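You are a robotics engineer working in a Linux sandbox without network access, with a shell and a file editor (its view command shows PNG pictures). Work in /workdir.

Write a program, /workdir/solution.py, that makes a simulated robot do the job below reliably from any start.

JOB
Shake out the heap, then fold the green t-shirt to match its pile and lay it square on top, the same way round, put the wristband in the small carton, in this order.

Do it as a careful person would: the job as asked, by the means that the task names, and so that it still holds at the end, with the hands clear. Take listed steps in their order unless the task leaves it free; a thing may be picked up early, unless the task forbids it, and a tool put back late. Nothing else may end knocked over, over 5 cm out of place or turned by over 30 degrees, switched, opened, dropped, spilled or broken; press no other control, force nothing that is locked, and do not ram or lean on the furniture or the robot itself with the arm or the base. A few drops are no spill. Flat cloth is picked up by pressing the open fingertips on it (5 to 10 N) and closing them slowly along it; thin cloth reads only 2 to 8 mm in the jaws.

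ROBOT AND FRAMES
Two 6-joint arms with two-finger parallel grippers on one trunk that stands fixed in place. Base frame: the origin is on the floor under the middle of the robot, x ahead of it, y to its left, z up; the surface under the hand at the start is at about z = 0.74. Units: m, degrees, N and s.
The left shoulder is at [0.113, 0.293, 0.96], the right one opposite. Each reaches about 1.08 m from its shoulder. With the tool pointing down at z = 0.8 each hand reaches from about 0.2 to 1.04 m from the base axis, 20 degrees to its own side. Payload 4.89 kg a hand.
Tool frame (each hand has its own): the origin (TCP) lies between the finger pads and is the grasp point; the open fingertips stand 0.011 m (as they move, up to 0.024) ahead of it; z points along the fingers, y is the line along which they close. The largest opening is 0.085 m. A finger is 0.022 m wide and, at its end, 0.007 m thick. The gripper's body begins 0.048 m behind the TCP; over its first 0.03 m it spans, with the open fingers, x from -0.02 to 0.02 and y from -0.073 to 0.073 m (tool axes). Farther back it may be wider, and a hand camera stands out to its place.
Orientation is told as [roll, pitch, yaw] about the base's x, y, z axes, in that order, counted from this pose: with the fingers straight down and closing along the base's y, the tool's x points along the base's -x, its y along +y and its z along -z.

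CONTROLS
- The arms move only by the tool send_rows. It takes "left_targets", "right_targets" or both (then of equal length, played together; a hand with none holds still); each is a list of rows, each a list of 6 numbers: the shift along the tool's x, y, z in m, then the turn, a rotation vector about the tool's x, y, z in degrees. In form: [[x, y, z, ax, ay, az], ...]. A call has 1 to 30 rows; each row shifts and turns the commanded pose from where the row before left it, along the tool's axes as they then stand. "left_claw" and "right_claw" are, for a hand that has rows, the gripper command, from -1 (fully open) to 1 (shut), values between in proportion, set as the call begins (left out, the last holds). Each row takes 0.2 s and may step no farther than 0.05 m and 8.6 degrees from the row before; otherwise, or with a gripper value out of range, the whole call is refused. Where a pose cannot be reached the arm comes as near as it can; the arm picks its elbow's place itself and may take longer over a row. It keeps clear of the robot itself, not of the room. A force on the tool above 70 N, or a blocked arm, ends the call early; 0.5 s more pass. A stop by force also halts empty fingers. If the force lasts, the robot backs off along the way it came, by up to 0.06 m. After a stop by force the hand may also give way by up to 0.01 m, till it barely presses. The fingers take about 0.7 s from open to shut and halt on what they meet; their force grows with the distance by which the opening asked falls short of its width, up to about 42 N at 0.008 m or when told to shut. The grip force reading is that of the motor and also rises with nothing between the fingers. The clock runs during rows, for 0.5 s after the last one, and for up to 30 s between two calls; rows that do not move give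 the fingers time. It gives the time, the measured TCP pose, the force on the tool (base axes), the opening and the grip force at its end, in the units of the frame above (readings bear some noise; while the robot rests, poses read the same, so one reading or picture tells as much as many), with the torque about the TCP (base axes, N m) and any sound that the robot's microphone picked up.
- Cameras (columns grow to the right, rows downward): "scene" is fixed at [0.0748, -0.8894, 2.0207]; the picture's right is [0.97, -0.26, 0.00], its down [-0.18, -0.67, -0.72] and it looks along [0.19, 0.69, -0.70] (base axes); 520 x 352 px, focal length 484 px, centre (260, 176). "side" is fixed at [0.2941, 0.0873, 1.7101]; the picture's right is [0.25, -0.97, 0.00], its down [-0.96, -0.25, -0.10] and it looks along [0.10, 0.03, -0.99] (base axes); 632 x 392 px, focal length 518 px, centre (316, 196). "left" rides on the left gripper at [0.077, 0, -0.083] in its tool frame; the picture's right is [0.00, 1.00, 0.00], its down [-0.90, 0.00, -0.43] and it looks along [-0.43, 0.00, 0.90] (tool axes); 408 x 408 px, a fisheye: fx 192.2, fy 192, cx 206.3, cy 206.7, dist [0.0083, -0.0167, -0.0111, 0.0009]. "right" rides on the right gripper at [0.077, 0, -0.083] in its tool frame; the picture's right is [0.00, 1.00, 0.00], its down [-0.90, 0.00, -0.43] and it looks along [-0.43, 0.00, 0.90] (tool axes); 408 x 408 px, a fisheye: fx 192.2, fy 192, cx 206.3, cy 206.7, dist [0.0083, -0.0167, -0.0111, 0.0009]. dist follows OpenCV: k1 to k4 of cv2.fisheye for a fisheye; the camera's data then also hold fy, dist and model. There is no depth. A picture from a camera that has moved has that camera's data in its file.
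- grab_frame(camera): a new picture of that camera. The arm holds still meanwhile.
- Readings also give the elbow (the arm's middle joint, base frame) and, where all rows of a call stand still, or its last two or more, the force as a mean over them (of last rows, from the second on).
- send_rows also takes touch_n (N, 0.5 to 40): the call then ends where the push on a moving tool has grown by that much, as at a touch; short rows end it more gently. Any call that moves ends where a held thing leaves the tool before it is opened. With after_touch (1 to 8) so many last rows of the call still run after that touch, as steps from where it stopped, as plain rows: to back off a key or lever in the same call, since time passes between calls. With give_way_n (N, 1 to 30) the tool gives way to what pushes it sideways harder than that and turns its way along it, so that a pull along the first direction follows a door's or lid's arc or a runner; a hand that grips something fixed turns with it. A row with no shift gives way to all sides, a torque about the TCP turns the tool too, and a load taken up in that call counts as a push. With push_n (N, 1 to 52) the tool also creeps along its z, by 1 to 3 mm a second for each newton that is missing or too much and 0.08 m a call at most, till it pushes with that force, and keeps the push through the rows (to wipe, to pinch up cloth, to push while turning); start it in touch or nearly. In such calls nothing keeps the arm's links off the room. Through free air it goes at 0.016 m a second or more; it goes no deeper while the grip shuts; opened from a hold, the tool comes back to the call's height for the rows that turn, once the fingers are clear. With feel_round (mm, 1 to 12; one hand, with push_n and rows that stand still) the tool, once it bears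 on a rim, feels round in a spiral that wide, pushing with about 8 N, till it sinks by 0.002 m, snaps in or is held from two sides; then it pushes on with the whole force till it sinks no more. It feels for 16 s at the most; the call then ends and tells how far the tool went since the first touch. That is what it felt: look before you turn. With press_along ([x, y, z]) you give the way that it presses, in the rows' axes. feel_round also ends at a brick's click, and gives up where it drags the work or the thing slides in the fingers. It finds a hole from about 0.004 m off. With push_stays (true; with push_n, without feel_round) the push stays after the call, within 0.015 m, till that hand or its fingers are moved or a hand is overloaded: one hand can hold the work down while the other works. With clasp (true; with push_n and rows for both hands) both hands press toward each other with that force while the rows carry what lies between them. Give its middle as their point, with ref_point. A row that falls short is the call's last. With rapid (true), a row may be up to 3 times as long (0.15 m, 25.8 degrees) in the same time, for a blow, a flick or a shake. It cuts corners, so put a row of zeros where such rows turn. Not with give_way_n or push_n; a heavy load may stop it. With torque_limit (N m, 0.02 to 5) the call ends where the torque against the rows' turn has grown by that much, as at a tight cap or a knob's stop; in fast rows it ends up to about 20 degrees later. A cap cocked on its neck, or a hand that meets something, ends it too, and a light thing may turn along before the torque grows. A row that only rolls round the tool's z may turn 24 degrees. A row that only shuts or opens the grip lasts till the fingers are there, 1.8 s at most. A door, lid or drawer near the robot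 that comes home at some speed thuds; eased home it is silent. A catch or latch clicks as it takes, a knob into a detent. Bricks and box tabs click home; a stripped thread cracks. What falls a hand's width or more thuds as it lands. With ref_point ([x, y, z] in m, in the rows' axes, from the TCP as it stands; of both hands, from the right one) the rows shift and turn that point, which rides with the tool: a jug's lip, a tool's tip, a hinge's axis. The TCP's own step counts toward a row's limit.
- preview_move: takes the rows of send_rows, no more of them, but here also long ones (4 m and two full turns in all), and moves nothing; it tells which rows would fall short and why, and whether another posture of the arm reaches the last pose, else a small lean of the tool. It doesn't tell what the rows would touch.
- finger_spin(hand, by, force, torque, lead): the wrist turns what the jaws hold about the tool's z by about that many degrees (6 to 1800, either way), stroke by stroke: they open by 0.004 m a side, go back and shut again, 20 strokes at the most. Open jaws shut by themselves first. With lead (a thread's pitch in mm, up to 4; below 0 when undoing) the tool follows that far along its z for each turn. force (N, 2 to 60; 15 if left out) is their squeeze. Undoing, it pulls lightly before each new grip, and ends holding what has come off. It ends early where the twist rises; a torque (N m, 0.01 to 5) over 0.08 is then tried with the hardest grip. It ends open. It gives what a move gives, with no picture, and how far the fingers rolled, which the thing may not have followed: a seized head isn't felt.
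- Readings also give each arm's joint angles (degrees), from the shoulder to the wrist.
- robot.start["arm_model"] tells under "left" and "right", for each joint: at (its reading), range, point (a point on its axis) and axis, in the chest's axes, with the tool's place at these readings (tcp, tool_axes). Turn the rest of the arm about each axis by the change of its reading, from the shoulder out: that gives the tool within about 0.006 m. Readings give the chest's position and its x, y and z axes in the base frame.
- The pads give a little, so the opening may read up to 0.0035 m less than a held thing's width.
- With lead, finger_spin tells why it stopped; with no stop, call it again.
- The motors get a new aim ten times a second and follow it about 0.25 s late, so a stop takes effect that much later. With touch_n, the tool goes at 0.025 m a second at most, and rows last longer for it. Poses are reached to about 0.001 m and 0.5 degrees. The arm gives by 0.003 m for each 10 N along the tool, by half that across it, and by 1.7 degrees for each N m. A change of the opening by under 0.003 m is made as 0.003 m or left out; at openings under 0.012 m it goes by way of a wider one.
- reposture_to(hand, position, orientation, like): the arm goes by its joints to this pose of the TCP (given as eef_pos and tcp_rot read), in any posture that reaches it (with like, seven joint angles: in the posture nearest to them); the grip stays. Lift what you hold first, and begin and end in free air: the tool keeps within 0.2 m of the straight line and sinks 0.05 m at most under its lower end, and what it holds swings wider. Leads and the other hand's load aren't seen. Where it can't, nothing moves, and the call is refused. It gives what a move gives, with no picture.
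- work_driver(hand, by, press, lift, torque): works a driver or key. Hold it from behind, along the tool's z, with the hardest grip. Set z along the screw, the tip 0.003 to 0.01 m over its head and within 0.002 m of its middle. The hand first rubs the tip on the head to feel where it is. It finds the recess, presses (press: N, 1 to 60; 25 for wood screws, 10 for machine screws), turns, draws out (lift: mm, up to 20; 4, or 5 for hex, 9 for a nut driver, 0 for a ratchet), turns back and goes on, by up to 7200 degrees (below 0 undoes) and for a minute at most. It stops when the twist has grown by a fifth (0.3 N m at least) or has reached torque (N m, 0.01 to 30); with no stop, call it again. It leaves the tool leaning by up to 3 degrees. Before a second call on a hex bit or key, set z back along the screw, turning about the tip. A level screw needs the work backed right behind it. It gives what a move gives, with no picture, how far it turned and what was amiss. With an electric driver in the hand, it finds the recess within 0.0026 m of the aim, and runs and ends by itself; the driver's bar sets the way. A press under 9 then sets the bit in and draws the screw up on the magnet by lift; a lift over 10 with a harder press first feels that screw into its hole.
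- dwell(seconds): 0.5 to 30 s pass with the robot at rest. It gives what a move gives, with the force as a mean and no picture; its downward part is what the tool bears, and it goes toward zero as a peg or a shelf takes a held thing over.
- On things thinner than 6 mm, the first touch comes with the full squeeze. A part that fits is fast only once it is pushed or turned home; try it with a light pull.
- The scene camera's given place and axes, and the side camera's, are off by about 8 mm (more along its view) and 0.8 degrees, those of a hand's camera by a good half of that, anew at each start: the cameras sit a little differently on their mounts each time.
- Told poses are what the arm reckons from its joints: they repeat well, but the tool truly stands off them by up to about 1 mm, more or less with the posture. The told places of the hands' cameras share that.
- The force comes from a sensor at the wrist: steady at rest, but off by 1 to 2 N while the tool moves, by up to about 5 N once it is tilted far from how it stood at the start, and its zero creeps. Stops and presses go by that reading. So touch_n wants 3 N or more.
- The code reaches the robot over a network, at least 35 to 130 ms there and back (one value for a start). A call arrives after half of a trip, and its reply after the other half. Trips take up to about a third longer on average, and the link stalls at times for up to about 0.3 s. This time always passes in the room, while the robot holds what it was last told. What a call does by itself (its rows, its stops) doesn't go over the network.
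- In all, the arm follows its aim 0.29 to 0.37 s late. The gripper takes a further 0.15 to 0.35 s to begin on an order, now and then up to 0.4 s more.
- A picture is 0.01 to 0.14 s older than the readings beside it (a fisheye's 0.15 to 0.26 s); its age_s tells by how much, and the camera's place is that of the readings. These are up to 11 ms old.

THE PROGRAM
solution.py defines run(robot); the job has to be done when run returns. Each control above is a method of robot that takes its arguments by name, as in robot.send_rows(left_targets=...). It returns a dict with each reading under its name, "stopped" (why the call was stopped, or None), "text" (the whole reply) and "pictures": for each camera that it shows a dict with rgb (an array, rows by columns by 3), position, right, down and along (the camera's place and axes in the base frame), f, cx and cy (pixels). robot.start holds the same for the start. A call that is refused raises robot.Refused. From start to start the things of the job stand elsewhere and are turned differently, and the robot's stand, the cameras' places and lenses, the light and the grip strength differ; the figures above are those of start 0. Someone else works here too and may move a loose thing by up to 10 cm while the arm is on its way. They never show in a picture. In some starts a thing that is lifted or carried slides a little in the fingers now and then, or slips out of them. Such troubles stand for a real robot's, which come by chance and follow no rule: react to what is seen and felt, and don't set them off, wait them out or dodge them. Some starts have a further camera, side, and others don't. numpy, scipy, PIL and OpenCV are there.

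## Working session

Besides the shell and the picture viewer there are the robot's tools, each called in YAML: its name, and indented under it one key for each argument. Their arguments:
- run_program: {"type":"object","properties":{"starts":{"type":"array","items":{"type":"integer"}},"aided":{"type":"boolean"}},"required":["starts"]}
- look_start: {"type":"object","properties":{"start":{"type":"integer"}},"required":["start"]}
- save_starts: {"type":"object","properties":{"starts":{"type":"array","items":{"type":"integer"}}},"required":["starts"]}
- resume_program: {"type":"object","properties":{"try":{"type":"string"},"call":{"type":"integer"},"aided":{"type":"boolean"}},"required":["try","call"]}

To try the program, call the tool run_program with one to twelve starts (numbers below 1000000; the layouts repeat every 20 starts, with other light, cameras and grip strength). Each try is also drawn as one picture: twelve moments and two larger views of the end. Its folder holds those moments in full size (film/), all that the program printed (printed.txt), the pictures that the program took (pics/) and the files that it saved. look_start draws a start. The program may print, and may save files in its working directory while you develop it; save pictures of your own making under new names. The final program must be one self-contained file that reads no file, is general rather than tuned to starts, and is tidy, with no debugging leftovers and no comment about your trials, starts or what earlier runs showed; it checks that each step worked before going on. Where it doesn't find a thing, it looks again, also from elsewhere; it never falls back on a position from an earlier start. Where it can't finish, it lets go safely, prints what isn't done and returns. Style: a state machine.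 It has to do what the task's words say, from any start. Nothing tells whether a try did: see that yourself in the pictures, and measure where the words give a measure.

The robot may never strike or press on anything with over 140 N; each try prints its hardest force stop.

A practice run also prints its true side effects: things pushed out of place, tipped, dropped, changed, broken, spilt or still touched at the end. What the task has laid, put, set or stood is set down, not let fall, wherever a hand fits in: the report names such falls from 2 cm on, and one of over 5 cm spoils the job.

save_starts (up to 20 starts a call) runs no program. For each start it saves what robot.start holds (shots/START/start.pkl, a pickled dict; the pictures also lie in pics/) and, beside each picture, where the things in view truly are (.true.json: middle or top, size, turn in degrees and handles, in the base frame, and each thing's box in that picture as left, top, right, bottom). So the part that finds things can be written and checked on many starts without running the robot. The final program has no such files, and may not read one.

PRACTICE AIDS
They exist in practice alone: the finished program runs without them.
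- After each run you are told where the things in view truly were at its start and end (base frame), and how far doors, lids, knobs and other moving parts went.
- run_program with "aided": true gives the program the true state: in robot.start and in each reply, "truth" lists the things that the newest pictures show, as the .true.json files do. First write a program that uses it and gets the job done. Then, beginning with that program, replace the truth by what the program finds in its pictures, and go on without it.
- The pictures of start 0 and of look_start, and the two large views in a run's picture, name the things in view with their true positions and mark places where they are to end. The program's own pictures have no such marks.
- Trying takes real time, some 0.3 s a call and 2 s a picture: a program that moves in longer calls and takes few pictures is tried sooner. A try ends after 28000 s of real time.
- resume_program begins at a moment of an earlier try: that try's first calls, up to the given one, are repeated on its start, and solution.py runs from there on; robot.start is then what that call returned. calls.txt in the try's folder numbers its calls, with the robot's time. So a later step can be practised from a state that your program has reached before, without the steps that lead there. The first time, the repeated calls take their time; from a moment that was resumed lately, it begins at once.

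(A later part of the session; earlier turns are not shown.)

```bash
cd /workdir; cat src/60_job.py
```

```text
# ----------------------------------------------------------------------- job

class Job:
    """The state machine: each state does one step, checks it and returns the next state."""

    def __init__(self, robot):
        self.room = Room()
        self.arms = Arms(robot, self.room)
        self.middle = 0.0                   # y of the middle of the free room on the table
        self.things = np.zeros((0, 2))      # outlines that the fingers keep away from
        self.held = np.zeros((0, 2))        # where the hands last held the cloth
        self.pile = self.pile_size = self.pile_top = self.print_size = None
        self.view = self.shirt = self.layout = self.carton = None
        self.grips, self.sides = {}, []     # the pinches and the folds that come next
        self.tries, self.spreads = Counter(), 0
        self.steps_done, self.neat = 0, False

    def run(self):
        state = self.survey
        state = self.resumed(state)  #DEV
        while state:
            self.tries[state.__name__] += 1
            self.checkpoint(state)  #DEV
            if state.__name__ in ("shake", "unstack") and self.arms.reading["time_s"] > TIME_CAP: break  #DEV
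            if self.tries[state.__name__] > PATIENCE.get(state.__name__, 8):
                break
            try:
                state = state()
            except Setback as setback:
                print(f"{state.__name__}: {setback}")
                say("SETBACK", setback)  #DEV
                self.let_go()
                state = self.survey if self.pile_top is None else self.assess if self.steps_done < 3 else self.take_band
        self.let_go()
        undone = [step for k, step in enumerate(STEPS) if k >= self.steps_done or (k == 2 and not self.neat)]
        print("Not done: " + "; ".join(undone) if undone else "Done.")

    # ------------------------------------------------------------ moves

    def look_pose(self, hand):
        return np.array([self.room.front + 0.32, self.middle + (0.05 if hand == "left" else -0.41),
                         self.room.table + 0.41]), tool()

    def aside(self, hand="left"):
        """Where a hand waits while the other one works in the middle."""
        y = self.room.left - 0.2 if hand == "left" else self.middle - 0.55
        return np.array([self.room.near + 0.28, y, self.room.table + 0.36]), tool()

    def over(self, point, height, axes):
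        """The left hand's station at a height over a point of the table."""
        return {"left": self.arms.eased("left", at(point, self.room.table + height), axes)}

    def withdraw(self, *hands):
        """Takes the hands up and to where their cameras overlook the table."""
        arms, room = self.arms, self.room
        bounds = (([0.0, -1.0, room.table + 0.12], 2.0), ([0.4, -1.0, room.table + 0.2], [room.front + 0.42, 1.0, 2.0]))
        clear = [{h: arms.eased(h, np.clip(arms.position(h), low, high), arms.axes(h)) for h in hands} for low, high in bounds]
        arms.move(*clear, {h: self.look_pose(h) for h in hands}, step=FAST)

    def set_down(self, hands):
        """Lowers what the hands hold: the t-shirt in the middle of the table, the wristband where it was taken."""
        arms, room = self.arms, self.room
        empty = [hand for hand in HANDS if hand not in hands]
        if empty:
            arms.set_jaws(empty, PINCH)
            arms.move(arms.shifted(empty, 0.06 * UP), {hand: self.aside(hand) for hand in empty}, step=FAST)
        centre = np.mean([arms.position(hand) for hand in hands], 0)
        grips = {hand: (arms.position(hand) - centre, arms.axes(hand)) for hand in hands}
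        if self.steps_done < 3:
            way = [(room.front + 0.25, centre[1], 0.5), (room.front + 0.25, self.middle, 0.5),
                   (room.front + 0.4, self.middle, 0.1), (room.front + 0.4, self.middle, 0.035)]
        else:
            way = [(*centre[:2], 0.13), (*self.held[0], 0.13), (*self.held[0], 0.03)]
        stations = [{hand: arms.eased(hand, [x, y, room.table + z] + offset, axes)
                     for hand, (offset, axes) in grips.items()} for x, y, z in way]
        arms.move(*stations[:-1])
        arms.move(stations[-1], touch_n=6.0)

    def let_go(self):
        """Sets down what the hands hold and takes them clear, as far as that can be done."""
        arms = self.arms
        for _ in range(2):
            with suppress(Setback):
                if any(arms.holds(hand) for hand in HANDS):
                    self.set_down([hand for hand in HANDS if arms.holds(hand)])
                break
        if arms.gripping:
            with suppress(Setback):
                widest = max(arms.opening(hand) for hand in arms.gripping)
                arms.set_jaws(list(arms.gripping), min(max(PINCH, widest + 0.012), MAX_OPENING))
        for hands in (HANDS, HANDS[:1], HANDS[1:], HANDS[:1]):
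            if any(np.linalg.norm(arms.position(h) - self.look_pose(h)[0]) > 0.01 for h in hands):
                with suppress(Setback):
                    self.withdraw(*hands)

    def pinch_poses(self, grips, yaws, inset=0.005, height=0.0, lean=0.0):
        """A grip is a point of the cloth's edge and the direction into the cloth; the jaws close along it."""
        poses = {}
        for hand, (point, inward) in grips.items():
            axes = tool(yaws[hand] + wrap(bearing(inward) - 90 - yaws[hand], 180), inward, lean)
            outward = self.arms.outward(hand, point)
            sideways = outward - (outward @ inward) * inward
            poses[hand] = self.arms.eased(hand, at(point + inset * inward, self.room.table + height) - TIP * axes[:, 2], axes,
                                          sideways if np.linalg.norm(sideways) > 0.5 else outward, (0.0, 0.11))
        return poses

    def pinch(self, grips, yaws=AHEAD, opening=0.035, inset=0.005, height=0.0, lean=0.0, least=0.001):
        """Pinches edges of the cloth, and tries once more, further in, with a hand that has got too little."""
        arms = self.arms
        for attempt in range(2):
            poses = self.pinch_poses(grips, yaws, inset + 0.01 * attempt, height, lean)
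            arms.move(*descent(poses, 0.04 if attempt else 0.11), jaws={hand: opening for hand in grips})
            arms.set_jaws(grips, 0.0, gripping=True)
            grips = {hand: grip for hand, grip in grips.items() if arms.opening(hand) < least}
            if not grips:
                return
            arms.set_jaws(grips, 0.012)
            arms.move(arms.shifted(grips, 0.04 * UP))
        raise Setback("the cloth was missed")

    def check_grip(self, *hands):
        if not all(self.arms.holds(hand) for hand in hands):
            raise Setback("it slipped out of the fingers")

    def release(self, *hands):
        self.check_grip(*hands)
        self.arms.set_jaws(hands, PINCH)
        self.withdraw(*hands)

    def abreast(self, centre, z, span, yaws, lean=0.0, turned=0.0):
        """Both hands side by side on a level line."""
        half = heading(90 + turned) * span / 2
        return {hand: self.arms.eased(hand, at(centre + SIDE[hand] * half, z),
                                      tool(yaws[hand] + turned, heading(turned), lean)) for hand in HANDS}

    def stretch(self, centre, z, span, yaws, longest):
        """Parts the hands till the cloth between them is taut, and gives their distance."""
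        arms = self.arms
        while span < longest:
            span += 0.015
            arms.move(self.abreast(centre, z, span, yaws))
            self.check_grip(*HANDS)
            if (arms.force("right") - arms.force("left"))[1] > 2 * TAUT:
                break
        return span

    def arc(self, starts, targets, way, lean):
        """The stations that carry pinched edges over the cloth to their targets, which lie toward way."""
        stations = []
        for share, rise, tilt in ((0.12, 0.4, 0.0), (0.4, 0.8, 0.3), (0.65, 0.7, 0.7), (0.9, 0.25, 1.0), (1.0, 0.0, 1.0)):
            stations.append({})
            for hand, (start, axes) in starts.items():
                start = start + TIP * axes[:, 2]
                path = targets[hand] - start
                skew = wrap(bearing(axes[:, 1]) - bearing(way), 180)
                axes = leant(turn(UP, -2 * skew * share) @ axes, -way, tilt * lean)
                tip = start + share * path + (0.008 * (1 - share) + rise * np.linalg.norm(path) / 2) * UP
                stations[-1][hand] = self.arms.eased(hand, tip - TIP * axes[:, 2], axes)
        return stations

    def turn_over(self, targets, way, lean):
        """Lays the pinched edges down at their targets and slips off them."""
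        arms = self.arms
        upright = {hand: tool(bearing(arms.axes(hand)[:, 1]) - 90) for hand in HANDS}
        arms.move(*self.arc(arms.pose, targets, way, lean), step=0.035)
        self.check_grip(*HANDS)
        arms.set_jaws(HANDS, 0.02)
        arms.move(*(arms.shifted(HANDS, by) for by in (at(0.03 * way, 0.025), at(0.035 * way, 0.05))), step=0.03)
        arms.move({hand: arms.eased(hand, arms.position(hand) + at(-0.04 * way, 0.05), upright[hand]) for hand in HANDS}, step=FAST)
        self.withdraw(*HANDS)

    def shake_and_draw(self):
        """Shakes what the right hand holds and draws it out along the table, to find its lowest end."""
        arms, room = self.arms, self.room
        self.spreads = 0
        top = np.array([0.55, 0.0, room.table + 0.55])
        stations = [arms.shifted(["right"], 0.15 * UP), {"right": (top, tool()), "step": FAST}, {"rows": 1}]
        for drop in (0.1, 0.0) * 2:
            stations += [{"right": (top - drop * UP, tool()), "step": 0.12}, {"rows": 1}]
        arms.move(*stations)
        self.check_grip("right")
        self.steps_done = 0
        end = np.array([room.near + 0.47, self.middle - 0.41, room.table + 0.05])
        arms.move({"right": (end, tool()), "left": self.look_pose("left")})
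        self.check_grip("right")
        shirt = self.find_shirt()
        point = shirt.outline[np.argmax(np.linalg.norm(shirt.outline - end[:2], axis=1))]
        self.grips = {"left": (point, unit(shirt.inward(point) + unit(end[:2] - point)))}
        say("line", np.linalg.norm(point - end[:2]).round(3))  #DEV
        if np.linalg.norm(point - end[:2]) > 0.41:
            return self.pull_apart
        self.held = end[None, :2]
        self.release("right")
        return self.assess

    # ------------------------------------------------------------ looks

    def look(self, hand="left", height=0.003):
        self.view = TopView(self.arms.picture(hand), self.room.table + height)
        return self.view

    def on_table(self):
        return (GRID[..., 0] > self.room.near + 0.006) & (GRID[..., 1] < self.room.left - 0.006)

    def find_pile(self):
        """Looks for the pile from above, and keeps a frame at its middle that heads toward the collar."""
        view = self.look("right", (self.pile_top or self.room.table + 0.04) - self.room.table)
        for patch in sorted(patches(view.cloth(), 0.03), key=lambda patch: patch.centre[1]):
            frame, size = boxed(patch.outline)
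            alike = max(size) < 0.29 if self.pile_top is None else np.abs(size - self.pile_size).max() < 0.012
            if alike and patch.area > 0.82 * np.prod(size) and patch.centre[1] < self.middle - 0.2:
                self.pile = frame = centred(patch, frame, np.linspace(-0.08, 0.08, 17)).frame
                if self.pile_top is None:
                    self.pile_size, self.print_size = size, len(print_of(view, patch))
                say("pile", frame.origin.round(3), round(frame.angle, 1), size.round(3), [(t["centre"], t["yaw"] + 90) for t in self.arms.truth or [] if t["name"].startswith("folded")])  #DEV
                return True
        return False

    def find_room(self, view):
        """Finds the middle of the free room between the pile and the other things in a view."""
        things = patches((band_mask(view) | carton_mask(view)) & self.on_table(), 0.001)
        if things:
            self.things = np.vstack([view.raised(thing.outline[::4], self.room.table + THING_HEIGHT) for thing in things])
            self.middle = (self.things[:, 1].min() + corners(self.pile, self.pile_size)[:, 1].max()) / 2
        return bool(things)

    def find_shirt(self, hand="left", height=0.003):
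        """The largest piece of cloth in a camera's view that is not the pile."""
        view = self.look(hand, height)
        rim = corners(self.pile, self.pile_size + 0.012)
        hull = cv2.convexHull(np.vstack([rim, view.lowered(rim, self.pile_top)]).astype(np.float32))[:, 0]
        found = patches(grown(grown(view.cloth() & ~filled(hull), -0.004), 0.004), 0.008)
        self.shirt = found[0] if found else None
        self.draw()  #DEV
        if not found:
            raise Setback("the t-shirt is not in view")
        return self.shirt

    def cloth_near(self, hand, point, height):
        """The piece of cloth in a camera's view that lies nearest to a point."""
        found = patches(self.look(hand, height).cloth(), 0.008)
        if not found:
            raise Setback("no cloth is in view")
        return min(found, key=lambda patch: np.linalg.norm(patch.centre - point))

    def find_thing(self, mask_of, least_area, name):
        """The footprint of a thing in the left camera's view: what its foot and its top have in common."""
        view = self.look("left", THING_HEIGHT / 2)
        mask = mask_of(view) & self.on_table()
        if self.arms.holds("left"):
            mask &= ~view.behind(self.arms.position("left") - 0.01 * UP, 0.05)
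        for patch in patches(grown(grown(mask, -0.002), 0.002), least_area):
            hull = cv2.convexHull(patch.outline.astype(np.float32))[:, 0]
            foot, top = (filled(view.raised(hull, self.room.table + height)) for height in (0.0, THING_HEIGHT))
            for footprint in patches(foot & top, least_area / 2):
                self.shirt = None; self.draw(footprint.outline[::3], name=name)  #DEV
                say(name, footprint.centre.round(3), boxed(footprint.outline)[1].round(3), round(boxed(footprint.outline)[0].angle), [t.get("centre") for t in self.arms.truth or [] if name in t["name"]])  #DEV
                return footprint
        raise Setback(f"the {name} is not in view")

    def height_at(self, hand, point, expected):
        """Feels for the height of what lies under a point."""
        arms = self.arms
        arms.move({hand: (at(point, expected + TIP + 0.03), tool())}, step=FAST, jaws={hand: 0.0})
        if not arms.move({hand: (at(point, expected + TIP - 0.03), tool())}, step=0.003, touch_n=4.0):
            raise Setback("nothing was felt")
        return arms.position(hand)[2] - SHUT_TIP + GIVE * arms.force(hand)[2]

    def clearance(self, points):
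        """How far points lie from the pile, the other things and the table's near edge."""
        from_pile = (np.abs(self.pile.own(points)) - self.pile_size / 2).max(1)
        from_things = np.linalg.norm(points[:, None] - self.things, axis=2).min(1)
< truncated lines 273-420 >
... corner of the hem."""
        layout, side = self.layout, self.sides.pop(0)
        frame, half = layout.frame, self.pile_size[0] / 2 + WIDER
        crease = Frame(frame.world([side * half, 0.06]), frame.angle - side * TAPER)
        way, along = -side * frame.across, layout.end(side * 0.14) - 0.045
        ends = np.array([layout.cuff(side), frame.world([side * layout.edge(side, along), along])])
        ends[0] += way * np.clip(0.046 - self.clearance(ends[:1])[0], 0.0, 0.05)
        self.draw(ends, name="g")  #DEV
        goals = crease.world(mirrored(crease.own(ends)) + mirrored(FOLD_ALLOWANCE, side))
        heights = self.room.table + np.array([0.02 if self.sides else 0.03, 0.012])
        for hands, lean in ((HANDS[::side], 45), (HANDS[::side], 35), (HANDS[::-side], 45), (HANDS[::side], 25)):
            grips = {hand: (end, way) for hand, end in zip(hands, ends)}
            targets = {hand: at(goal, height) for hand, goal, height in zip(hands, goals, heights)}
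            poses = self.pinch_poses(grips, AHEAD)
            if self.arms.can(*descent(poses, 0.11), *self.arc(poses, targets, way, lean), margin=0.03):
                break
        say("hands", hands, lean)  #DEV
        self.pinch(grips)
        self.turn_over(targets, way, lean)
        shirt, (across, along) = self.find_shirt(), layout.outline.T
        stays = (side * across < 0) | ((side * across < half - 0.05) & (along > 0.3))
        self.layout = layout = Layout(shirt, snapped(shirt, frame, layout.outline[stays][::3]))
        alongs = np.arange(0.06, 0.45, 0.02)
        errors = [layout.edge(side, along) for along in alongs] - (half - np.tan(np.radians(TAPER)) * (alongs - 0.06))
        say("moved", (layout.frame.origin - frame.origin).round(3), round(layout.frame.angle - frame.angle, 1), "crease", round(half, 3), (1000 * errors).round().astype(int).tolist())  #DEV
        if STOP_AFTER == "sides" and not self.sides: return None  #DEV
        if np.abs(errors).max() > 0.022:
            raise Setback("the side is not folded straight")
        return self.fold_side if self.sides else self.fold_hem

    def fold_hem(self):
        """Folds the hem up to the shoulders."""
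        layout = folded_layout(self.find_shirt())
        frame = layout.frame
        say("strip", frame.origin.round(3), round(frame.angle, 1), layout.size.round(3), round(layout.patch.area / np.prod(layout.size), 3))  #DEV
        ends = np.array([[across, layout.end(across)] for across in (HEM_SPAN / 2, -HEM_SPAN / 2)])
        goals = ends * [1, -1] + [0.0, ends[:, 1].mean() + layout.outline[:, 1].min() + HEM_SHORT]
        self.pinch({hand: (end, -frame.along) for hand, end in zip(HANDS, frame.world(ends))},
                   INWARD, opening=PINCH, inset=0.01, height=0.001)
        self.turn_over({hand: at(goal, self.room.table + 0.022) for hand, goal in zip(HANDS, frame.world(goals))},
                       -frame.along, 25)
        return self.stack

    def stack(self):
        """Takes the folded t-shirt by its fold and draws it onto the pile, so that its front comes up."""
        arms, room = self.arms, self.room
        if not self.find_pile():
            raise Setback("the pile is not in view")
        arms.move({"left": self.aside(), "right": (at([room.front + 0.25, self.middle], room.table + 0.36), tool())}, step=FAST)
        layout = folded_layout(self.find_shirt("right", 0.016))
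        frame, length = layout.frame, layout.size[1]
        self.draw(corners(frame, layout.size), name="p")  #DEV
        say("package", frame.origin.round(3), round(frame.angle, 1), layout.size.round(3), round(layout.patch.area / np.prod(layout.size), 3))  #DEV
        usual, farthest = layout.reaches()
        say("sticks", (farthest - usual).round(3))  #DEV
        if np.abs(layout.size - ROUNDING * self.pile_size).max() > 0.026 or layout.patch.area < 0.83 * np.prod(layout.size):
            raise Setback("the t-shirt is not folded square")
        self.steps_done = 2
        across = {hand: SIDE[hand] * FOLD_SPAN / 2 for hand in HANDS}
        self.pinch({hand: (frame.world([across[hand], layout.end(across[hand])]), -frame.along) for hand in HANDS},
                   INWARD, **FOLD_PINCH)

        def holding(place, along, z, splays=(20, 20), lean=0.0):
            """The middles of the pads at a place, the fingers splayed toward each other and leant toward the robot."""
            poses, slant = {}, np.sin(np.radians(lean))
            for hand, splay in zip(HANDS, splays):
                inward = -SIDE[hand] * place.across
                axes = leant(tool(place.angle + INWARD[hand], -place.along, lean), inward, splay)
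                pads = at(place.world([across[hand], along + 0.05 * slant]), z + 0.02 * slant)
                poses[hand] = arms.eased(hand, pads - TIP / 2 * axes[:, 2], axes, inward)
            return poses

        pile, top, end = self.pile, self.pile_top, FOLD_HELD - length / 2
        hanging, low = top + length + 0.02, (25, 0)
        arms.move(holding(frame, length / 2 - 0.03, room.table + 0.07, (0, 0)), holding(frame, 0.02, hanging - 0.08, (10, 10)),
                  holding(frame, 0.04, hanging), holding(pile, length / 2 + 0.03, hanging), {"rows": 9})
        self.check_grip(*HANDS)
        for lean in range(5, 46, 5):
            laying = [holding(pile, length / 2 + 0.01, hanging - 0.045), holding(pile, 0.0, top + 0.01 + length / 2, (20, 10), lean / 2),
                      holding(pile, end + 0.03, top + 0.06, low, lean), holding(pile, end, top + 0.03, low, lean)]
            back = np.sin(np.radians(lean - 10))
            leaving = [holding(pile, end + 0.035 * back, top + 0.06, low, lean), holding(pile, end + 0.02 + 0.08 * back, top + 0.1, low, lean),
                       holding(pile, 0.05, top + 0.16, low)]
            if arms.can(*laying, *leaving, margin=0.024):
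                break
        say("lean", lean)  #DEV
        arms.move(*laying, step=0.03)
        self.check_grip(*HANDS)
        arms.set_jaws(HANDS, 0.028)
        arms.move(*leaving, step=0.025)
        self.withdraw(*HANDS)
        return self.inspect

    def inspect(self):
        """Checks from above that the t-shirt lies smooth and square on the pile, front up."""
        stack = self.cloth_near("right", self.pile.origin, self.pile_top - self.room.table + 0.02)
        view = self.view

        def placed(points):
            """Where points of the view lie on the t-shirt, which is thickest at its fold."""
            return view.raised(points, view.z - 0.125 * self.pile.own(points)[:, 1:])

        usual, farthest = Layout(patches(filled(placed(stack.outline)), 0)[0], self.pile).reaches()
        printed = self.pile.own(placed(print_of(view, stack)))
        creases = np.sum(self.pile.own(creases_of(view, stack))[:, 1] < 0.055) * CELL ** 2
        edges = np.tile(ROUNDING * self.pile_size / 2, 2)
        self.shirt = stack; self.draw(corners(self.pile, self.pile_size), creases_of(view, stack).reshape(-1, 2), name="i")  #DEV
        say("beyond l f r n", (farthest - edges).round(3), "sticks", (farthest - usual).round(3), "print", len(printed), self.print_size, printed.mean(0).round(3) if len(printed) else "", "creases", round(creases / CELL ** 2))  #DEV
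        self.judge()  #DEV
        if STOP_AFTER == "inspect": return None  #DEV
        self.neat = ((farthest - edges).max() < 0.018 and (farthest - usual).max() < 0.014 and creases < 0.00025
                     and len(printed) > 0.8 * self.print_size and np.abs(printed.mean(0) - PRINT).max() < 0.022)
        if not self.neat and self.tries["inspect"] < 4:
            return self.unstack
        self.steps_done = 3
        return self.take_band

    def overlook(self):
        """Looks for the carton and the wristband, from a different place at each try."""
        x, y, z = ([0.28, 0.33, 0.36], [0.36, 0.25, 0.41], [0.24, 0.13, 0.41])[(self.tries["take_band"] - 1) % 3]
        self.arms.move(self.over([self.room.near + x, self.middle + y], z, tool()), step=FAST)
        return self.find_thing(carton_mask, 0.004, "carton"), self.find_thing(band_mask, 0.0008, "wristband")

    def band_grip(self, place):
        """The yaw and opening that keep both fingers on the wristband's side of the carton's wall, and their room."""
        side = np.sign(self.carton.distance(place[None])[0])
        opening = MAX_OPENING if side > 0 else 0.07
        tips = np.array([[1, 1], [1, -1], [-1, 1], [-1, -1]]) * [opening / 2 + 0.008, 0.011]
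        rooms = {yaw: min(0.03, *side * self.carton.distance(Frame(place, yaw).world(tips))) for yaw in range(-90, 91, 5)}
        yaw = max(rooms, key=lambda yaw: rooms[yaw] - 5e-5 * abs(yaw))
        return yaw, opening, rooms[yaw]

    def take_band(self):
        """Takes the wristband from above, with the fingers on the sides that are clear of the carton."""
        arms = self.arms
        self.carton, band = self.overlook()
        place = band.centre
        for _ in range(4):
            arms.move(self.over(place + [CAMERA_OUT, 0.0], 0.14, tool()), step=FAST, jaws={"left": MAX_OPENING})
            aimed, place = place, self.find_thing(band_mask, 0.0008, "wristband").centre
            if np.linalg.norm(place - aimed) < 0.02:
                break
        yaw, opening, room = self.band_grip(place)
        say("grip", yaw, opening, round(room, 3))  #DEV
        if room < 0.007:
            if not self.in_carton(place):
                raise Setback("there is no room for the fingers")
            print("The wristband has slipped into the carton, too near its wall to be taken up again.")
            self.steps_done = 4
            return None
        self.held = place[None]
        _, axes = arms.eased("left", at(place, self.room.table + 0.03), tool(yaw), headroom=(0.0, 0.1))
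        arms.move(dict(self.over(place, 0.12, axes), step=FAST), self.over(place, 0.08, axes), jaws={"left": opening})
        if arms.move(self.over(place, 0.03, axes), step=0.005, touch_n=5.0):
            raise Setback("a finger came down on something")
        arms.set_jaws(["left"], 0.0, gripping=True)
        if not arms.holds("left"):
            raise Setback("the wristband was missed")
        return self.put_band

    def in_carton(self, point):
        return self.carton.distance(point[None])[0] < -0.015

    def put_band(self):
        """Sets the wristband down in the middle of the carton."""
        arms, table = self.arms, self.room.table
        frame, size = boxed(self.carton.outline)
        held, yaw = arms.axes("left"), bearing(arms.axes("left")[:, 1]) - 90
        arms.move(self.over(arms.position("left"), 0.125, held), step=0.03)
        for _ in range(4):
            arms.move(self.over(frame.origin + [0.1, 0.0], 0.18, tool()), step=0.035)
            self.check_grip("left")
            aimed, (frame, seen) = frame.origin, boxed(self.find_thing(carton_mask, 0.003, "carton").outline)
            if max(seen) > max(size) + 0.03:
                raise Setback("the carton does not stand on the table")
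            if np.linalg.norm(frame.origin - aimed) < 0.015:
                break
        axes = turn(UP, wrap(frame.angle + (0 if seen[0] > seen[1] else 90), 180) - yaw) @ held
        arms.move(self.over(frame.origin, 0.12, axes), step=0.035)
        arms.move(self.over(frame.origin, 0.024, axes), step=0.005, touch_n=4.0)
        if arms.position("left")[2] > table + 0.063:
            return self.put_band
        arms.set_jaws(["left"], min(arms.opening("left") + 0.012, MAX_OPENING))
        arms.move(self.over(frame.origin, 0.17, axes))
        self.carton, band = self.overlook()
        if not self.in_carton(band.centre):
            return self.take_band
        self.steps_done = 4
        return None

    def resumed(self, state):  #DEV
        import glob  #DEV
        start = self.arms.reading  #DEV
        self.number = int(np.argmin(np.linalg.norm(np.array(LAYOUTS) - start["left_eef_pos"], axis=1)))  #DEV
        chosen = variant(self.number, start["time_s"] > 0.5); globals().update(chosen); say("variant", chosen)  #DEV
        if start["time_s"] > 0.5:  #DEV
            for name in sorted(glob.glob("/workdir/runs/%s*pkl" % (RESUME_FROM or "*/ck_")))[::-1]:  #DEV
                key = pickle.load(open(name, "rb"))  #DEV
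                if RESUME_FROM in name and (RESUME_STATE or abs(key[0] - start["time_s"]) < 1.5 and np.allclose(key[1], start["left_eef_pos"] + start["right_eef_pos"], atol=0.002)):  #DEV
                    say("resumed from", name)  #DEV
                    vars(self.room).update(key[3]); vars(self).update({k: Frame(*v[1:]) if isinstance(v, tuple) and isinstance(v[0], str) else v for k, v in key[4].items()})  #DEV
                    self.tries = Counter(); self.arms.truth = None  #DEV
                    return getattr(self, RESUME_STATE or {"fold_side": "assess", "spread": "assess", "shake": "assess"}.get(key[2], key[2]))  #DEV
            raise RuntimeError("no checkpoint")  #DEV
        return state  #DEV

    def checkpoint(self, state):  #DEV
        r = self.arms.reading  #DEV
        say("==", state.__name__, "t", r["time_s"], "calls", self.arms.calls)  #DEV
        keep = {k: ("F", v.origin, v.angle) if isinstance(v, Frame) else v for k, v in vars(self).items() if k not in ("room", "arms", "view", "shirt", "shoulders", "tries", "layout", "carton")}  #DEV
        pickle.dump((r["time_s"], list(r["left_eef_pos"]) + list(r["right_eef_pos"]), state.__name__, vars(self.room), keep), open("ck_%03d.pkl" % self.arms.calls, "wb"))  #DEV

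    def judge(self):  #DEV
        T = {t["name"]: t for t in (self.arms.truth or [])[::-1]}  #DEV
        if "green t-shirt" in T and "folded green t-shirt" in T:  #DEV
            p, t = T["folded green t-shirt"], T["green t-shirt"]; f = Frame(p["centre"], p["yaw"] + 90); mm = lambda x: (1000 * f.own(x)).round().astype(int).tolist()  #DEV
            say("TRUE pile", p["centre"], p["yaw"] + 90, "centre", mm(t["centre"]), "corners", mm(t["corners"]), "neck", mm(t["neck"]), "z", t["centre"][2], t["top_z"], t["neck"][2], "own", mm(t["own_corners"]))  #DEV

    def draw(self, *marks, name=""):  #DEV
        im = np.clip(self.view.colour[:, :, ::-1] * 200, 0, 255).astype("u1").copy()  #DEV
        T = [t for t in self.arms.truth or [] if t["name"] == "green t-shirt"]  #DEV
        if T: say("   truth", {k: v for k, v in T[0].items() if k not in ("box", "name", "corners")})  #DEV
        for pts, col, rad in ([(self.shirt.outline[::3], (255, 0, 0), 0)] if self.shirt else []) + [(m, (0, 0, 255), 1) for m in marks] + [(np.array(t["own_corners"] + [t["neck"]])[:, :2], (0, 255, 255), 2) for t in T if "own_corners" in t]:  #DEV
            for p in np.atleast_2d(to_cell(pts)): cv2.circle(im, (int(round(p[0])), int(round(p[1]))), rad, col, -1)  #DEV
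        cv2.imwrite("v%03d%s.png" % (self.arms.calls, name), im[70:490, 140:690])  #DEV


def run(robot):
    Job(robot).run()
```

```bash
cd /workdir; sed -n 270,425p src/60_job.py
```

```text
        """How far points lie from the pile, the other things and the table's near edge."""
        from_pile = (np.abs(self.pile.own(points)) - self.pile_size / 2).max(1)
        from_things = np.linalg.norm(points[:, None] - self.things, axis=2).min(1)
        return np.minimum.reduce([from_pile, from_things, points[:, 0] - self.room.near + 0.02])

    # ------------------------------------------------------------ states

    def survey(self):
        """Finds the table, the pile and the free room between it and the other things."""
        arms, room = self.arms, self.room
        self.middle = (-0.04, 0.03, -0.1)[(self.tries["survey"] - 1) % 3]
        arms.move({h: self.look_pose(h) for h in HANDS}, step=FAST, jaws={h: MAX_OPENING for h in HANDS})
        view = self.look()
        room.near, room.left = table_edges(view)
        room.far = room.near + TABLE_DEPTH
        if not (self.find_pile() and self.find_room(view)):
            return self.survey
        above = self.view
        arms.move(arms.shifted(["right"], [0.0, 0.17, 0.0]), step=FAST)
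        top = height_between(above, self.look("right", 0.04), corners(self.pile, 0.8 * self.pile_size))
        room.table = self.height_at("right", [room.near + 0.48, self.middle - 0.15], room.table)
        self.pile_top = max(top, room.table + LEAST_PILE)
        self.withdraw(*HANDS)
        say("room", vars(room), "middle", self.middle, "left", self.things[:, 1].min(), "pile top", top)  #DEV
        return self.calibrate

    def calibrate(self):
        """Finds how far the cameras sit off their told places: what one sees from a spot shifts as its hand turns."""
        arms = self.arms
        marks = {"left": self.find_shirt().centre, "right": self.pile.origin}
        seen = []
        for yaws in (AHEAD, INWARD):
            arms.move({hand: (at(marks[hand] + CAMERA_OUT * heading(yaws[hand]), self.room.table + 0.38), tool(yaws[hand]))
                       for hand in HANDS}, step=FAST)
            seen.append({hand: self.cloth_near(hand, marks[hand], 0.04).centre for hand in HANDS})
        for hand in HANDS:
            error = np.linalg.solve((tool() - tool(INWARD[hand]))[:2, :2], seen[0][hand] - seen[1][hand])
            say("camera", hand, (1000 * error).round(1))  #DEV
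            if np.linalg.norm(error) < 0.02:
                arms.camera_error[hand] = at(error, 0.0)
        self.withdraw(*HANDS)
        return self.assess

    def assess(self):
        """Looks how the t-shirt lies and chooses the next step toward having it flat and on its face."""
        self.find_pile()
        try:
            shirt = self.find_shirt()
            self.find_room(self.view)
        except Setback:
            if self.steps_done == 2:
                return self.inspect
            shirt = self.find_shirt("right")
        if self.clearance(shirt.outline).max() < 0.045:
            return self.unstack
        self.steps_done = 0
        frame, costs, shoulders = find_shoulders(shirt)
        face_up = len(print_of(self.view, shirt)) * CELL ** 2 > 0.00008
        known = shirt.area > 0.07 and abs(frame.angle) < 62 and (costs @ SHOULDER_WEIGHTS < 2.6 or body_line(shirt))
        self.draw(frame.world(traced(NECKLINE + [SEAM])[0]), print_of(self.view, shirt)[::20].reshape(-1, 2), name="a")  #DEV
        say("assess area %.3f" % shirt.area, "costs", costs.round(2), round(costs @ SHOULDER_WEIGHTS, 2), frame.origin.round(3), round(frame.angle), "face_up", face_up)  #DEV
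        if shirt.area > 0.14 and not face_up:
            self.layout = spread_layout(shirt, frame.origin)
            if self.layout.is_flat():
                self.sides, self.steps_done, self.spreads = [1, -1], 1, 2
                return self.fold_side
        if known and not face_up and self.spreads < 2:
            self.grips = {hand: (shirt.nearest(shoulder.world(mirrored(np.subtract(SEAM, COLLAR), SIDE[hand]))), shoulder.along)
                          for hand, shoulder in zip(HANDS, shoulders)}
            if self.clearance(np.array([point for point, _ in self.grips.values()])).min() > 0.025:
                return self.spread
        self.grips = {"right": self.loose_end(frame.world(mirrored([HEM, ARM], 1 if face_up else -1)) if known else [])}
        return self.shake

    def loose_end(self, wanted):
        """A far, sharp end of the cloth that the right hand can pinch: near a wanted point, else one not held last.

        Of two ends that are alike it takes the right one, from which the cloth hangs out along its diagonal."""
        shirt, outline = self.shirt, self.shirt.outline
        sharp = np.array([np.mean(shirt.distance(point + RING) > 0) for point in outline])
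        fresh = np.linalg.norm(outline[:, None] - self.held, axis=2).min(1, initial=1.0) > 0.12
        merit = np.linalg.norm(outline - shirt.centre, axis=1) + 0.6 * sharp - 0.25 * outline[:, 1]
        merit += fresh + 8 * (self.clearance(outline) > 0.045)
        for point, reach, worth in zip(wanted, (0.11, 0.05), (4, 2)):
            merit += worth * (np.linalg.norm(outline - point, axis=1) < reach)
        for _ in range(6):
            point = outline[np.argmax(merit)]
            poses = self.pinch_poses({"right": (point, shirt.inward(point))}, AHEAD)
            if self.arms.can({"left": self.aside()}, *descent(poses, 0.11), margin=0.015):
                break
            merit[np.linalg.norm(outline - point, axis=1) < 0.06] -= 20
        return point, shirt.inward(point)

    def shake(self):
        """Takes the heap by one end and shakes it out.

        Whether the cloth will come to lie on its face depends on which of its sides the right hand takes."""
        self.arms.move({"left": self.aside()}, step=FAST)
        self.held = np.vstack([self.held, self.grips["right"][0]])
        self.pinch(self.grips, opening=PINCH, inset=0.01)
        return self.shake_and_draw()

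    def unstack(self):
        """Takes a t-shirt that does not lie well on the pile off again, to begin anew."""
        self.arms.move({"left": self.aside()}, step=FAST)
        self.pinch({"right": (self.pile.world([0.02, 0.0]), self.pile.along)}, {"right": -60.0}, opening=PINCH,
                   height=self.pile_top - self.room.table + 0.008)
        return self.shake_and_draw()

    def pull_apart(self):
        """Takes the end that hung lowest in the other hand, and lays the cloth down taut."""
        arms, room = self.arms, self.room
        self.pinch(self.grips)
        span = np.linalg.norm(arms.position("left") - arms.position("right")) + 0.01
        y, high = self.middle - 0.03, room.table + 0.42
        centre = np.array([room.front + 0.20, y])
        arms.move(arms.shifted(HANDS, 0.15 * UP), self.abreast(centre, high, span, AHEAD))
        span = self.stretch(centre, high, span, AHEAD, 0.58)
        arms.move(self.abreast([room.front + 0.11, y], high - 0.04, span, AHEAD), {"rows": 1},
                  self.abreast([room.front + 0.44, y], room.table + 0.07, span, AHEAD),
                  self.abreast([room.front + 0.50, y], room.table + 0.035, span, AHEAD))
        self.held = np.array([arms.position(hand)[:2] for hand in HANDS])
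        self.release(*HANDS)
        return self.assess

    def spread(self):
        """Takes the t-shirt by its shoulders, shakes it and lays it out on its face, the collar near."""
        arms, room = self.arms, self.room
        self.spreads += 1
        line = self.grips["left"][0] - self.grips["right"][0]
        turned = wrap(bearing(line) - 90)
        self.pinch(self.grips, {hand: INWARD[hand] + turned for hand in HANDS})
        self.held = np.zeros((0, 2))
        centre, high, span = np.array([room.near + 0.33, self.middle]), room.table + 0.5, np.linalg.norm(line) - 0.01
        arms.move(arms.shifted(HANDS, 0.12 * UP), self.abreast(centre, high - 0.2, span, INWARD, turned=turned / 2),
                  self.abreast(centre, high, span, INWARD))
        span = self.stretch(centre, high, span, INWARD, span + 0.08)
        say("span", round(span, 3), round(np.linalg.norm(line), 3))  #DEV
        stations = []
        for swing in (0.05, -0.05, 0.05, 0.0):
            stations += [dict(self.abreast(centre + [swing, 0], high - abs(swing), span, INWARD), step=0.13), {"rows": 1}]
        arms.move(*stations, {"rows": 3})
        self.check_grip(*HANDS)
        arms.move(*(self.abreast([x, self.middle], room.table + z, span, INWARD, lean) for x, z, lean in (
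            (room.near + 0.44, 0.48, 45), (room.front + 0.60, 0.46, 56),
            (room.front + 0.16, 0.07, 10), (room.front + 0.10, 0.033, 0))))
        self.release(*HANDS)
        return self.assess

    def fold_side(self):
        """Folds one side in, by its sleeve and near its corner of the hem."""
        layout, side = self.layout, self.sides.pop(0)
        frame, half = layout.frame, self.pile_size[0] / 2 + WIDER
        crease = Frame(frame.world([side * half, 0.06]), frame.angle - side * TAPER)
        way, along = -side * frame.across, layout.end(side * 0.14) - 0.045
        ends = np.array([layout.cuff(side), frame.world([side * layout.edge(side, along), along])])
```

```bash
cd /workdir; cat src/10_base.py src/20_motion.py
```

```text
import time, pickle  #DEV
from collections import Counter
from contextlib import suppress

import cv2
import numpy as np
from scipy import ndimage
from scipy.spatial.transform import Rotation

HANDS = ("left", "right")
OTHER = {"left": "right", "right": "left"}
SIDE = {"left": 1.0, "right": -1.0}
AHEAD = {"left": 0.0, "right": 0.0}         # the hands' yaws, the jaws closing sideways
INWARD = {"left": -90.0, "right": 90.0}     # the jaws closing lengthwise, the cameras on the outside
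UP = np.array([0.0, 0.0, 1.0])
TOOL_DOWN = np.diag([-1.0, 1.0, -1.0])
MAX_OPENING = 0.085
TIP = 0.023                 # fingertips ahead of the TCP, jaws half shut or more
SHUT_TIP = 0.0245
CAMERA_OUT = 0.077          # a hand's camera stands out this far along the tool's x
GIVE = 0.0003               # the arm's give along the tool, m per N
PINCH = 0.045               # the opening from which an edge of cloth is pinched
TAUT = 2.0                  # the pull at which cloth counts as taut, N
FAST = 0.085                # the length of a row through free air
TABLE_DEPTH = 0.80
SHELF_DEPTH, SHELF_HEIGHT = 0.25, 0.56      # the shelf on the far wall, over the table
FREE_BEHIND = 0.24          # free room behind the robot's middle
THING_HEIGHT = 0.05         # of the wristband and of the carton
LEAST_PILE = 0.04           # the height of two folded t-shirts
ROUNDING = 1.04             # how much larger the pile is than its top, which the camera sees
WIDER = 0.013               # the creases lie this far outside the pile's top, as the cloth narrows when it is carried
TAPER = 2.0                 # the sides are folded in further toward the hem, which so stays hidden, degrees
FOLD_ALLOWANCE = (0.018, -0.008), (0.026, 0.008)    # what a crease takes up, at the sleeve and at the hem
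HEM_SHORT = 0.05            # the hem is laid this far short of the shoulders
HEM_SPAN, FOLD_SPAN = 0.13, 0.15                    # the hands' distance on the hem and on the last fold
FOLD_PINCH = dict(opening=PINCH, inset=0.015, height=0.0055, lean=20, least=0.0055)     # takes all layers
FOLD_HELD = 0.016           # how far within the last fold the pads hold it
PRINT = (0.0, -0.03)        # the middle of the print on a folded t-shirt
PATIENCE = {"assess": 70, "shake": 28, "pull_apart": 28, "spread": 28, "fold_side": 16}  # else 8 entries a state
STEPS = ("shaking out the heap", "folding the t-shirt", "laying it on its pile", "putting the wristband in the carton")


def say(*a):  #DEV
    with open("log.txt", "a") as f: print(*a, file=f)  #DEV


# ------------------------------------------------------------------ geometry

def unit(v):
    v = np.asarray(v, float)
    return v / (np.linalg.norm(v) + 1e-12)


def heading(degrees):
    return np.array([np.cos(np.radians(degrees)), np.sin(np.radians(degrees))])


def bearing(v):
    return float(np.degrees(np.arctan2(v[1], v[0])))


def wrap(degrees, period=360.0):
    return (degrees + period / 2) % period - period / 2


def at(xy, z):
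    return np.array([xy[0], xy[1], z], float)


def turn(axis, degrees):
    return Rotation.from_rotvec(unit(axis) * np.radians(degrees)).as_matrix()


def tool(yaw=0.0, point=None, lean=0.0):
    """Tool axes: fingers down and turned by yaw, then leant to point toward a level direction."""
    axes = turn(UP, yaw) @ TOOL_DOWN
    return axes if point is None else leant(axes, point, lean)


def leant(axes, point, lean):
    return turn(np.cross(at(point, 0.0), UP), lean) @ axes


class Frame:
    """A place and a heading on the table. Own coordinates: across (to the left), along."""

    def __init__(self, origin, angle):
        self.origin, self.angle = np.array(origin[:2], float), float(angle)
        self.along, self.across = heading(angle), heading(angle + 90)

    def world(self, points):
        points = np.asarray(points, float)
        return self.origin + points[..., :1] * self.across + points[..., 1:2] * self.along

    def own(self, points):
        d = np.asarray(points, float)[..., :2] - self.origin
        return np.stack([d @ self.across, d @ self.along], -1)


def resample(line, spacing):
    line = np.asarray(line, float)
    s = np.r_[0, np.cumsum(np.linalg.norm(np.diff(line, axis=0), axis=1))]
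    t = np.linspace(0, s[-1], max(int(s[-1] / spacing), 1) + 1)
    return np.stack([np.interp(t, s, line[:, k]) for k in range(line.shape[1])], 1)


# -------------------------------------------------------------------- motion

class Setback(Exception):
    """A step did not go as planned; the hands let go and the table is looked at anew."""


class Room:
    """What the arms have to keep clear of. The edges are filled in from a picture."""

    def __init__(self):
        self.table = 0.74
        self.near, self.far, self.left = 0.18, 0.98, 0.68

    @property
    def front(self):
        """Where the part of the table begins that the hands can work on."""
        return max(self.near, 0.24)

    def admits(self, balls):
        x, y, z, radius = balls.T
        under_shelf = (x + radius > self.far - SHELF_DEPTH) & (z + radius > self.table + SHELF_HEIGHT)
        at_wall = (x + radius > self.far) | (y + radius > self.left + 0.015)
        return not np.any(under_shelf | at_wall | (x - radius < -FREE_BEHIND))


class Kinematics:
    """One arm, from the model that the robot gives of itself."""

    def __init__(self, model, chest):
        joints = [k for k, (low, high) in enumerate(model["range"]) if high > low]
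        self.home, self.limits, self.points, self.axes = (
            np.array(model[key], float)[joints] for key in ("at", "range", "point", "axis"))
        self.joints = joints
        self.points += chest
        self.tcp, self.tool = np.array(model["tcp"]) + chest, np.array(model["tool_axes"]).T

    def forward(self, angles):
        turns = Rotation.from_rotvec(self.axes * np.radians(angles - self.home)[:, None]).as_matrix()
        axes, shift, points, lines = np.eye(3), np.zeros(3), [], []
        for point, line, step in zip(self.points, self.axes, turns):
            points.append(axes @ point + shift)
            lines.append(axes @ line)
            shift, axes = shift + axes @ (point - step @ point), axes @ step
        return axes @ self.tcp + shift, axes @ self.tool, np.array(points), np.array(lines)

    def solve(self, position, axes, angles, bends=(12.0, 162.0)):
        """Joint angles for a pose, with the arm neither fully stretched nor fully folded, or None."""
        for _ in range(30):
            tcp, now, points, lines = self.forward(angles)
            error = np.r_[position - tcp, 0.3 * Rotation.from_matrix(axes @ now.T).as_rotvec()]
            if np.linalg.norm(error) < 0.001:
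                return angles if bends[0] < angles[2] < bends[1] else None
            rates = np.r_[np.cross(lines, tcp - points).T, 0.3 * lines.T]
            step = np.degrees(rates.T @ np.linalg.solve(rates @ rates.T + 1e-4 * np.eye(6), error))
            angles = np.clip(angles + step * min(1, 30 / np.abs(step).max()), *self.limits.T)
        return None

    def balls(self, angles, spare=0.0):
        """Balls (x, y, z, radius) that cover the arm from the upper arm to the fingertips, its bulky parts with some to spare."""
        tcp, axes, points, _ = self.forward(angles)
        ahead, side = axes[:, 2], unit((points[1] - points[0]) * [1, 1, 0])
        wrist, elbow = tcp - 0.242 * ahead, points[2] + 0.131 * side
        links = [(points[1], elbow, 0.055 + spare), (elbow, points[2], 0.062 + spare), (points[2], points[3], 0.045),
                 (points[3] + 0.02 * unit(points[3] - points[4]), points[4], 0.045),
                 (points[4], wrist, 0.045), (wrist - 0.02 * ahead, tcp - 0.1 * ahead, 0.043),
                 (tcp - 0.07 * ahead - 0.035 * axes[:, 1], tcp - 0.07 * ahead + 0.035 * axes[:, 1], 0.025 + spare),
                 (tcp, tcp - 0.07 * ahead, 0.015), (tcp - 0.1 * ahead, tcp - 0.09 * ahead + 0.08 * axes[:, 0], 0.02)]
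        share = np.linspace(0, 1, 8)[:, None]
        return np.vstack([np.c_[a + share * (b - a), np.full(8, radius)] for a, b, radius in links])


def descent(poses, height):
    """The stations that come down to poses from that far above them, slowly at the end."""
    return [dict({hand: (position + above * UP, axes) for hand, (position, axes) in poses.items()}, step=step)
            for above, step in ((height, FAST), (0.02, 0.048), (0.0, 0.01))]


class Arms:
    """Both arms, moved by poses (position, axes) in the base frame."""

    def __init__(self, robot, room):
        self.robot, self.room, self.reading = robot, room, robot.start
        model = robot.start["arm_model"]  #FINAL
        model = robot.start.get("arm_model") or ARM_MODEL  #DEV
        self.arm = {h: Kinematics(model[h], np.array(robot.start["chest position"])) for h in HANDS}
        self.pose = {h: self.measured(h) for h in HANDS}
        self.gripping, self.settled = set(), True
        self.camera_error = {h: np.zeros(3) for h in HANDS}     # in the tool's axes
        self.t0, self.calls = time.time(), 0  #DEV

    def measured(self, hand):
        axes = Rotation.from_euler("xyz", self.reading[hand + "_tcp_rot"], degrees=True).as_matrix()
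        return np.array(self.reading[hand + "_eef_pos"], float), axes @ TOOL_DOWN

    def position(self, hand):
        return self.pose[hand][0]

    def axes(self, hand):
        return self.pose[hand][1]

    def opening(self, hand):
        return self.reading[hand + "_gripper_width"]

    def force(self, hand):
        return np.array(self.reading[hand + "_contact_force"], float)

    def angles(self, hand):
        return np.array(self.reading[hand + "_joint angles"], float)[self.arm[hand].joints]

    def holds(self, hand):
        return hand in self.gripping and self.opening(hand) > 0.00015

    def admits(self, hand, pose):
        angles = self.arm[hand].solve(*pose, self.arm[hand].home * [0, 1, 1, 1, 1, 0], bends=(20.0, 157.0))
        return angles is not None and self.room.admits(self.arm[hand].balls(angles))

    def eased(self, hand, position, axes, way=None, headroom=(0.0,)):
        """The pose, leant about the fingertips as far as reach and room ask: along way, else toward the left wall."""
        for way in (self.outward(hand, position) if way is None else way, heading(90)):
            for lean in sorted(range(-30, 61, 5), key=lambda lean: abs(lean - 1)):
                tilted = leant(axes, way, lean)
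                place = position + TIP * (axes - tilted)[:, 2]
                if all(self.admits(hand, (place + above * UP, tilted)) for above in headroom):
                    return place, tilted
        return position, axes

    def outward(self, hand, point):
        return unit(np.asarray(point)[:2] - self.arm[hand].points[0, :2])

    def plan(self, stations, step, turn_step):
        """One pose for each row and hand. A station names poses by hand, and may set step or rows."""
        paths = {h: [self.pose[h]] for h in HANDS if any(h in station for station in stations)}
        for station in stations:
            legs = {}
            for hand, path in paths.items():
                position, axes = station.get(hand, path[-1])
                legs[hand] = position - path[-1][0], Rotation.from_matrix(path[-1][1].T @ axes).as_rotvec()
            rows = int(np.ceil(max([station.get("rows", 1)] + [
                max(np.linalg.norm(shift) / station.get("step", step), np.degrees(np.linalg.norm(spin)) / turn_step)
                for shift, spin in legs.values()])))
            for hand, (shift, spin) in legs.items():
                position, axes = paths[hand][-1]
                paths[hand] += [(position + shift * k / rows, axes @ Rotation.from_rotvec(spin * k / rows).as_matrix())
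                                for k in range(1, rows + 1)]
        return paths

    def objection(self, paths, margin=0.005):
        """Why the paths can't be gone, or None."""
        angles = {h: self.angles(h) for h in HANDS}
        for k in range(1, len(next(iter(paths.values())))):
            for hand, path in paths.items():
                angles[hand] = self.arm[hand].solve(*path[k], angles[hand])
                if angles[hand] is None:
                    return f"the {hand} hand can't reach {np.round(path[k][0], 2)}"
                if not self.room.admits(self.arm[hand].balls(angles[hand])):
                    return f"the {hand} arm would meet the room at {np.round(path[k][0], 2)}"
            a, b = (self.arm[hand].balls(angles[hand], spare=0.016) for hand in HANDS)
            if (np.linalg.norm(a[:, None, :3] - b[None, :, :3], axis=2) - a[:, None, 3] - b[None, :, 3]).min() < margin:
                return "the arms would meet"
        return None

    def can(self, *stations, margin=0.005):
        return self.objection(self.plan(stations, 0.05, 12.0), margin) is None

    def move(self, *stations, step=0.048, jaws=None, **options):
        """Goes through the stations. True if it was stopped by the touch that was asked for."""
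        rapid = max(station.get("step", step) for station in stations) > 0.05
        paths = self.plan(stations, step, 16.0 if rapid else 8.4)
        objection = self.objection(paths)
        if objection:
            raise Setback(objection)
        if rapid:
            options["rapid"] = True
        for hand, opening in (jaws or {}).items():
            options[hand + "_claw"] = 1 - 2 * opening / MAX_OPENING
        for first in range(0, len(next(iter(paths.values()))) - 1, 30):
            pieces = {hand: path[first:first + 31] for hand, path in paths.items()}
            rows = {hand + "_targets": [[*map(float, a.T @ (q - p)),
                                         *map(float, Rotation.from_matrix(a.T @ b).as_rotvec(degrees=True))]
                                        for (p, a), (q, b) in zip(piece, piece[1:])]
                    for hand, piece in pieces.items()}
            self.reading, self.settled = self.robot.send_rows(**rows, **options), False
            self.pose.update({hand: piece[-1] for hand, piece in pieces.items()})
            self.log(pieces)  #DEV
            stop = self.reading["stopped"]
            short = any(np.linalg.norm(self.measured(h)[0] - self.position(h)) > 0.02 for h in pieces)
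            if stop or short:
                self.pose.update({hand: self.measured(hand) for hand in pieces})
                if "touch_n" in options and stop:
                    return True
                say(self.reading["text"])  #DEV
                raise Setback(stop or "an arm fell short")
        return False

    def set_jaws(self, hands, opening, gripping=False):
        self.gripping = self.gripping | set(hands) if gripping else self.gripping - set(hands)
        self.move({hand: self.pose[hand] for hand in hands}, jaws={hand: opening for hand in hands})

    def shifted(self, hands, by):
        return {hand: self.eased(hand, self.position(hand) + by, self.axes(hand)) for hand in hands}

    def picture(self, hand):
        """A picture from a hand's camera, once the arm has come to rest."""
        if not self.settled:
            self.robot.dwell(seconds=0.5)
            self.calls += 1  #DEV
        self.settled = True
        reply = self.robot.grab_frame(camera=hand)
        self.truth = reply.get("truth"); self.calls += 1  #DEV
        camera = reply["pictures"][hand]
        return dict(camera, position=camera["position"] - self.axes(hand) @ self.camera_error[hand])

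    def log(self, hands):  #DEV
        r = self.reading; self.calls += 1  #DEV
        say("    #%d t%.1f r%.0f" % (self.calls, r["time_s"], time.time() - self.t0), *["%s %s %s w%.1f F%s" % (h[0], np.round(r[h + "_eef_pos"], 3).tolist(), [round(v) for v in r[h + "_tcp_rot"]], 1000 * self.opening(h), [round(v) for v in self.force(h)]) for h in hands], r["stopped"] or "", *[x for x in r["text"].split("\n") if ":" not in x])  #DEV
```

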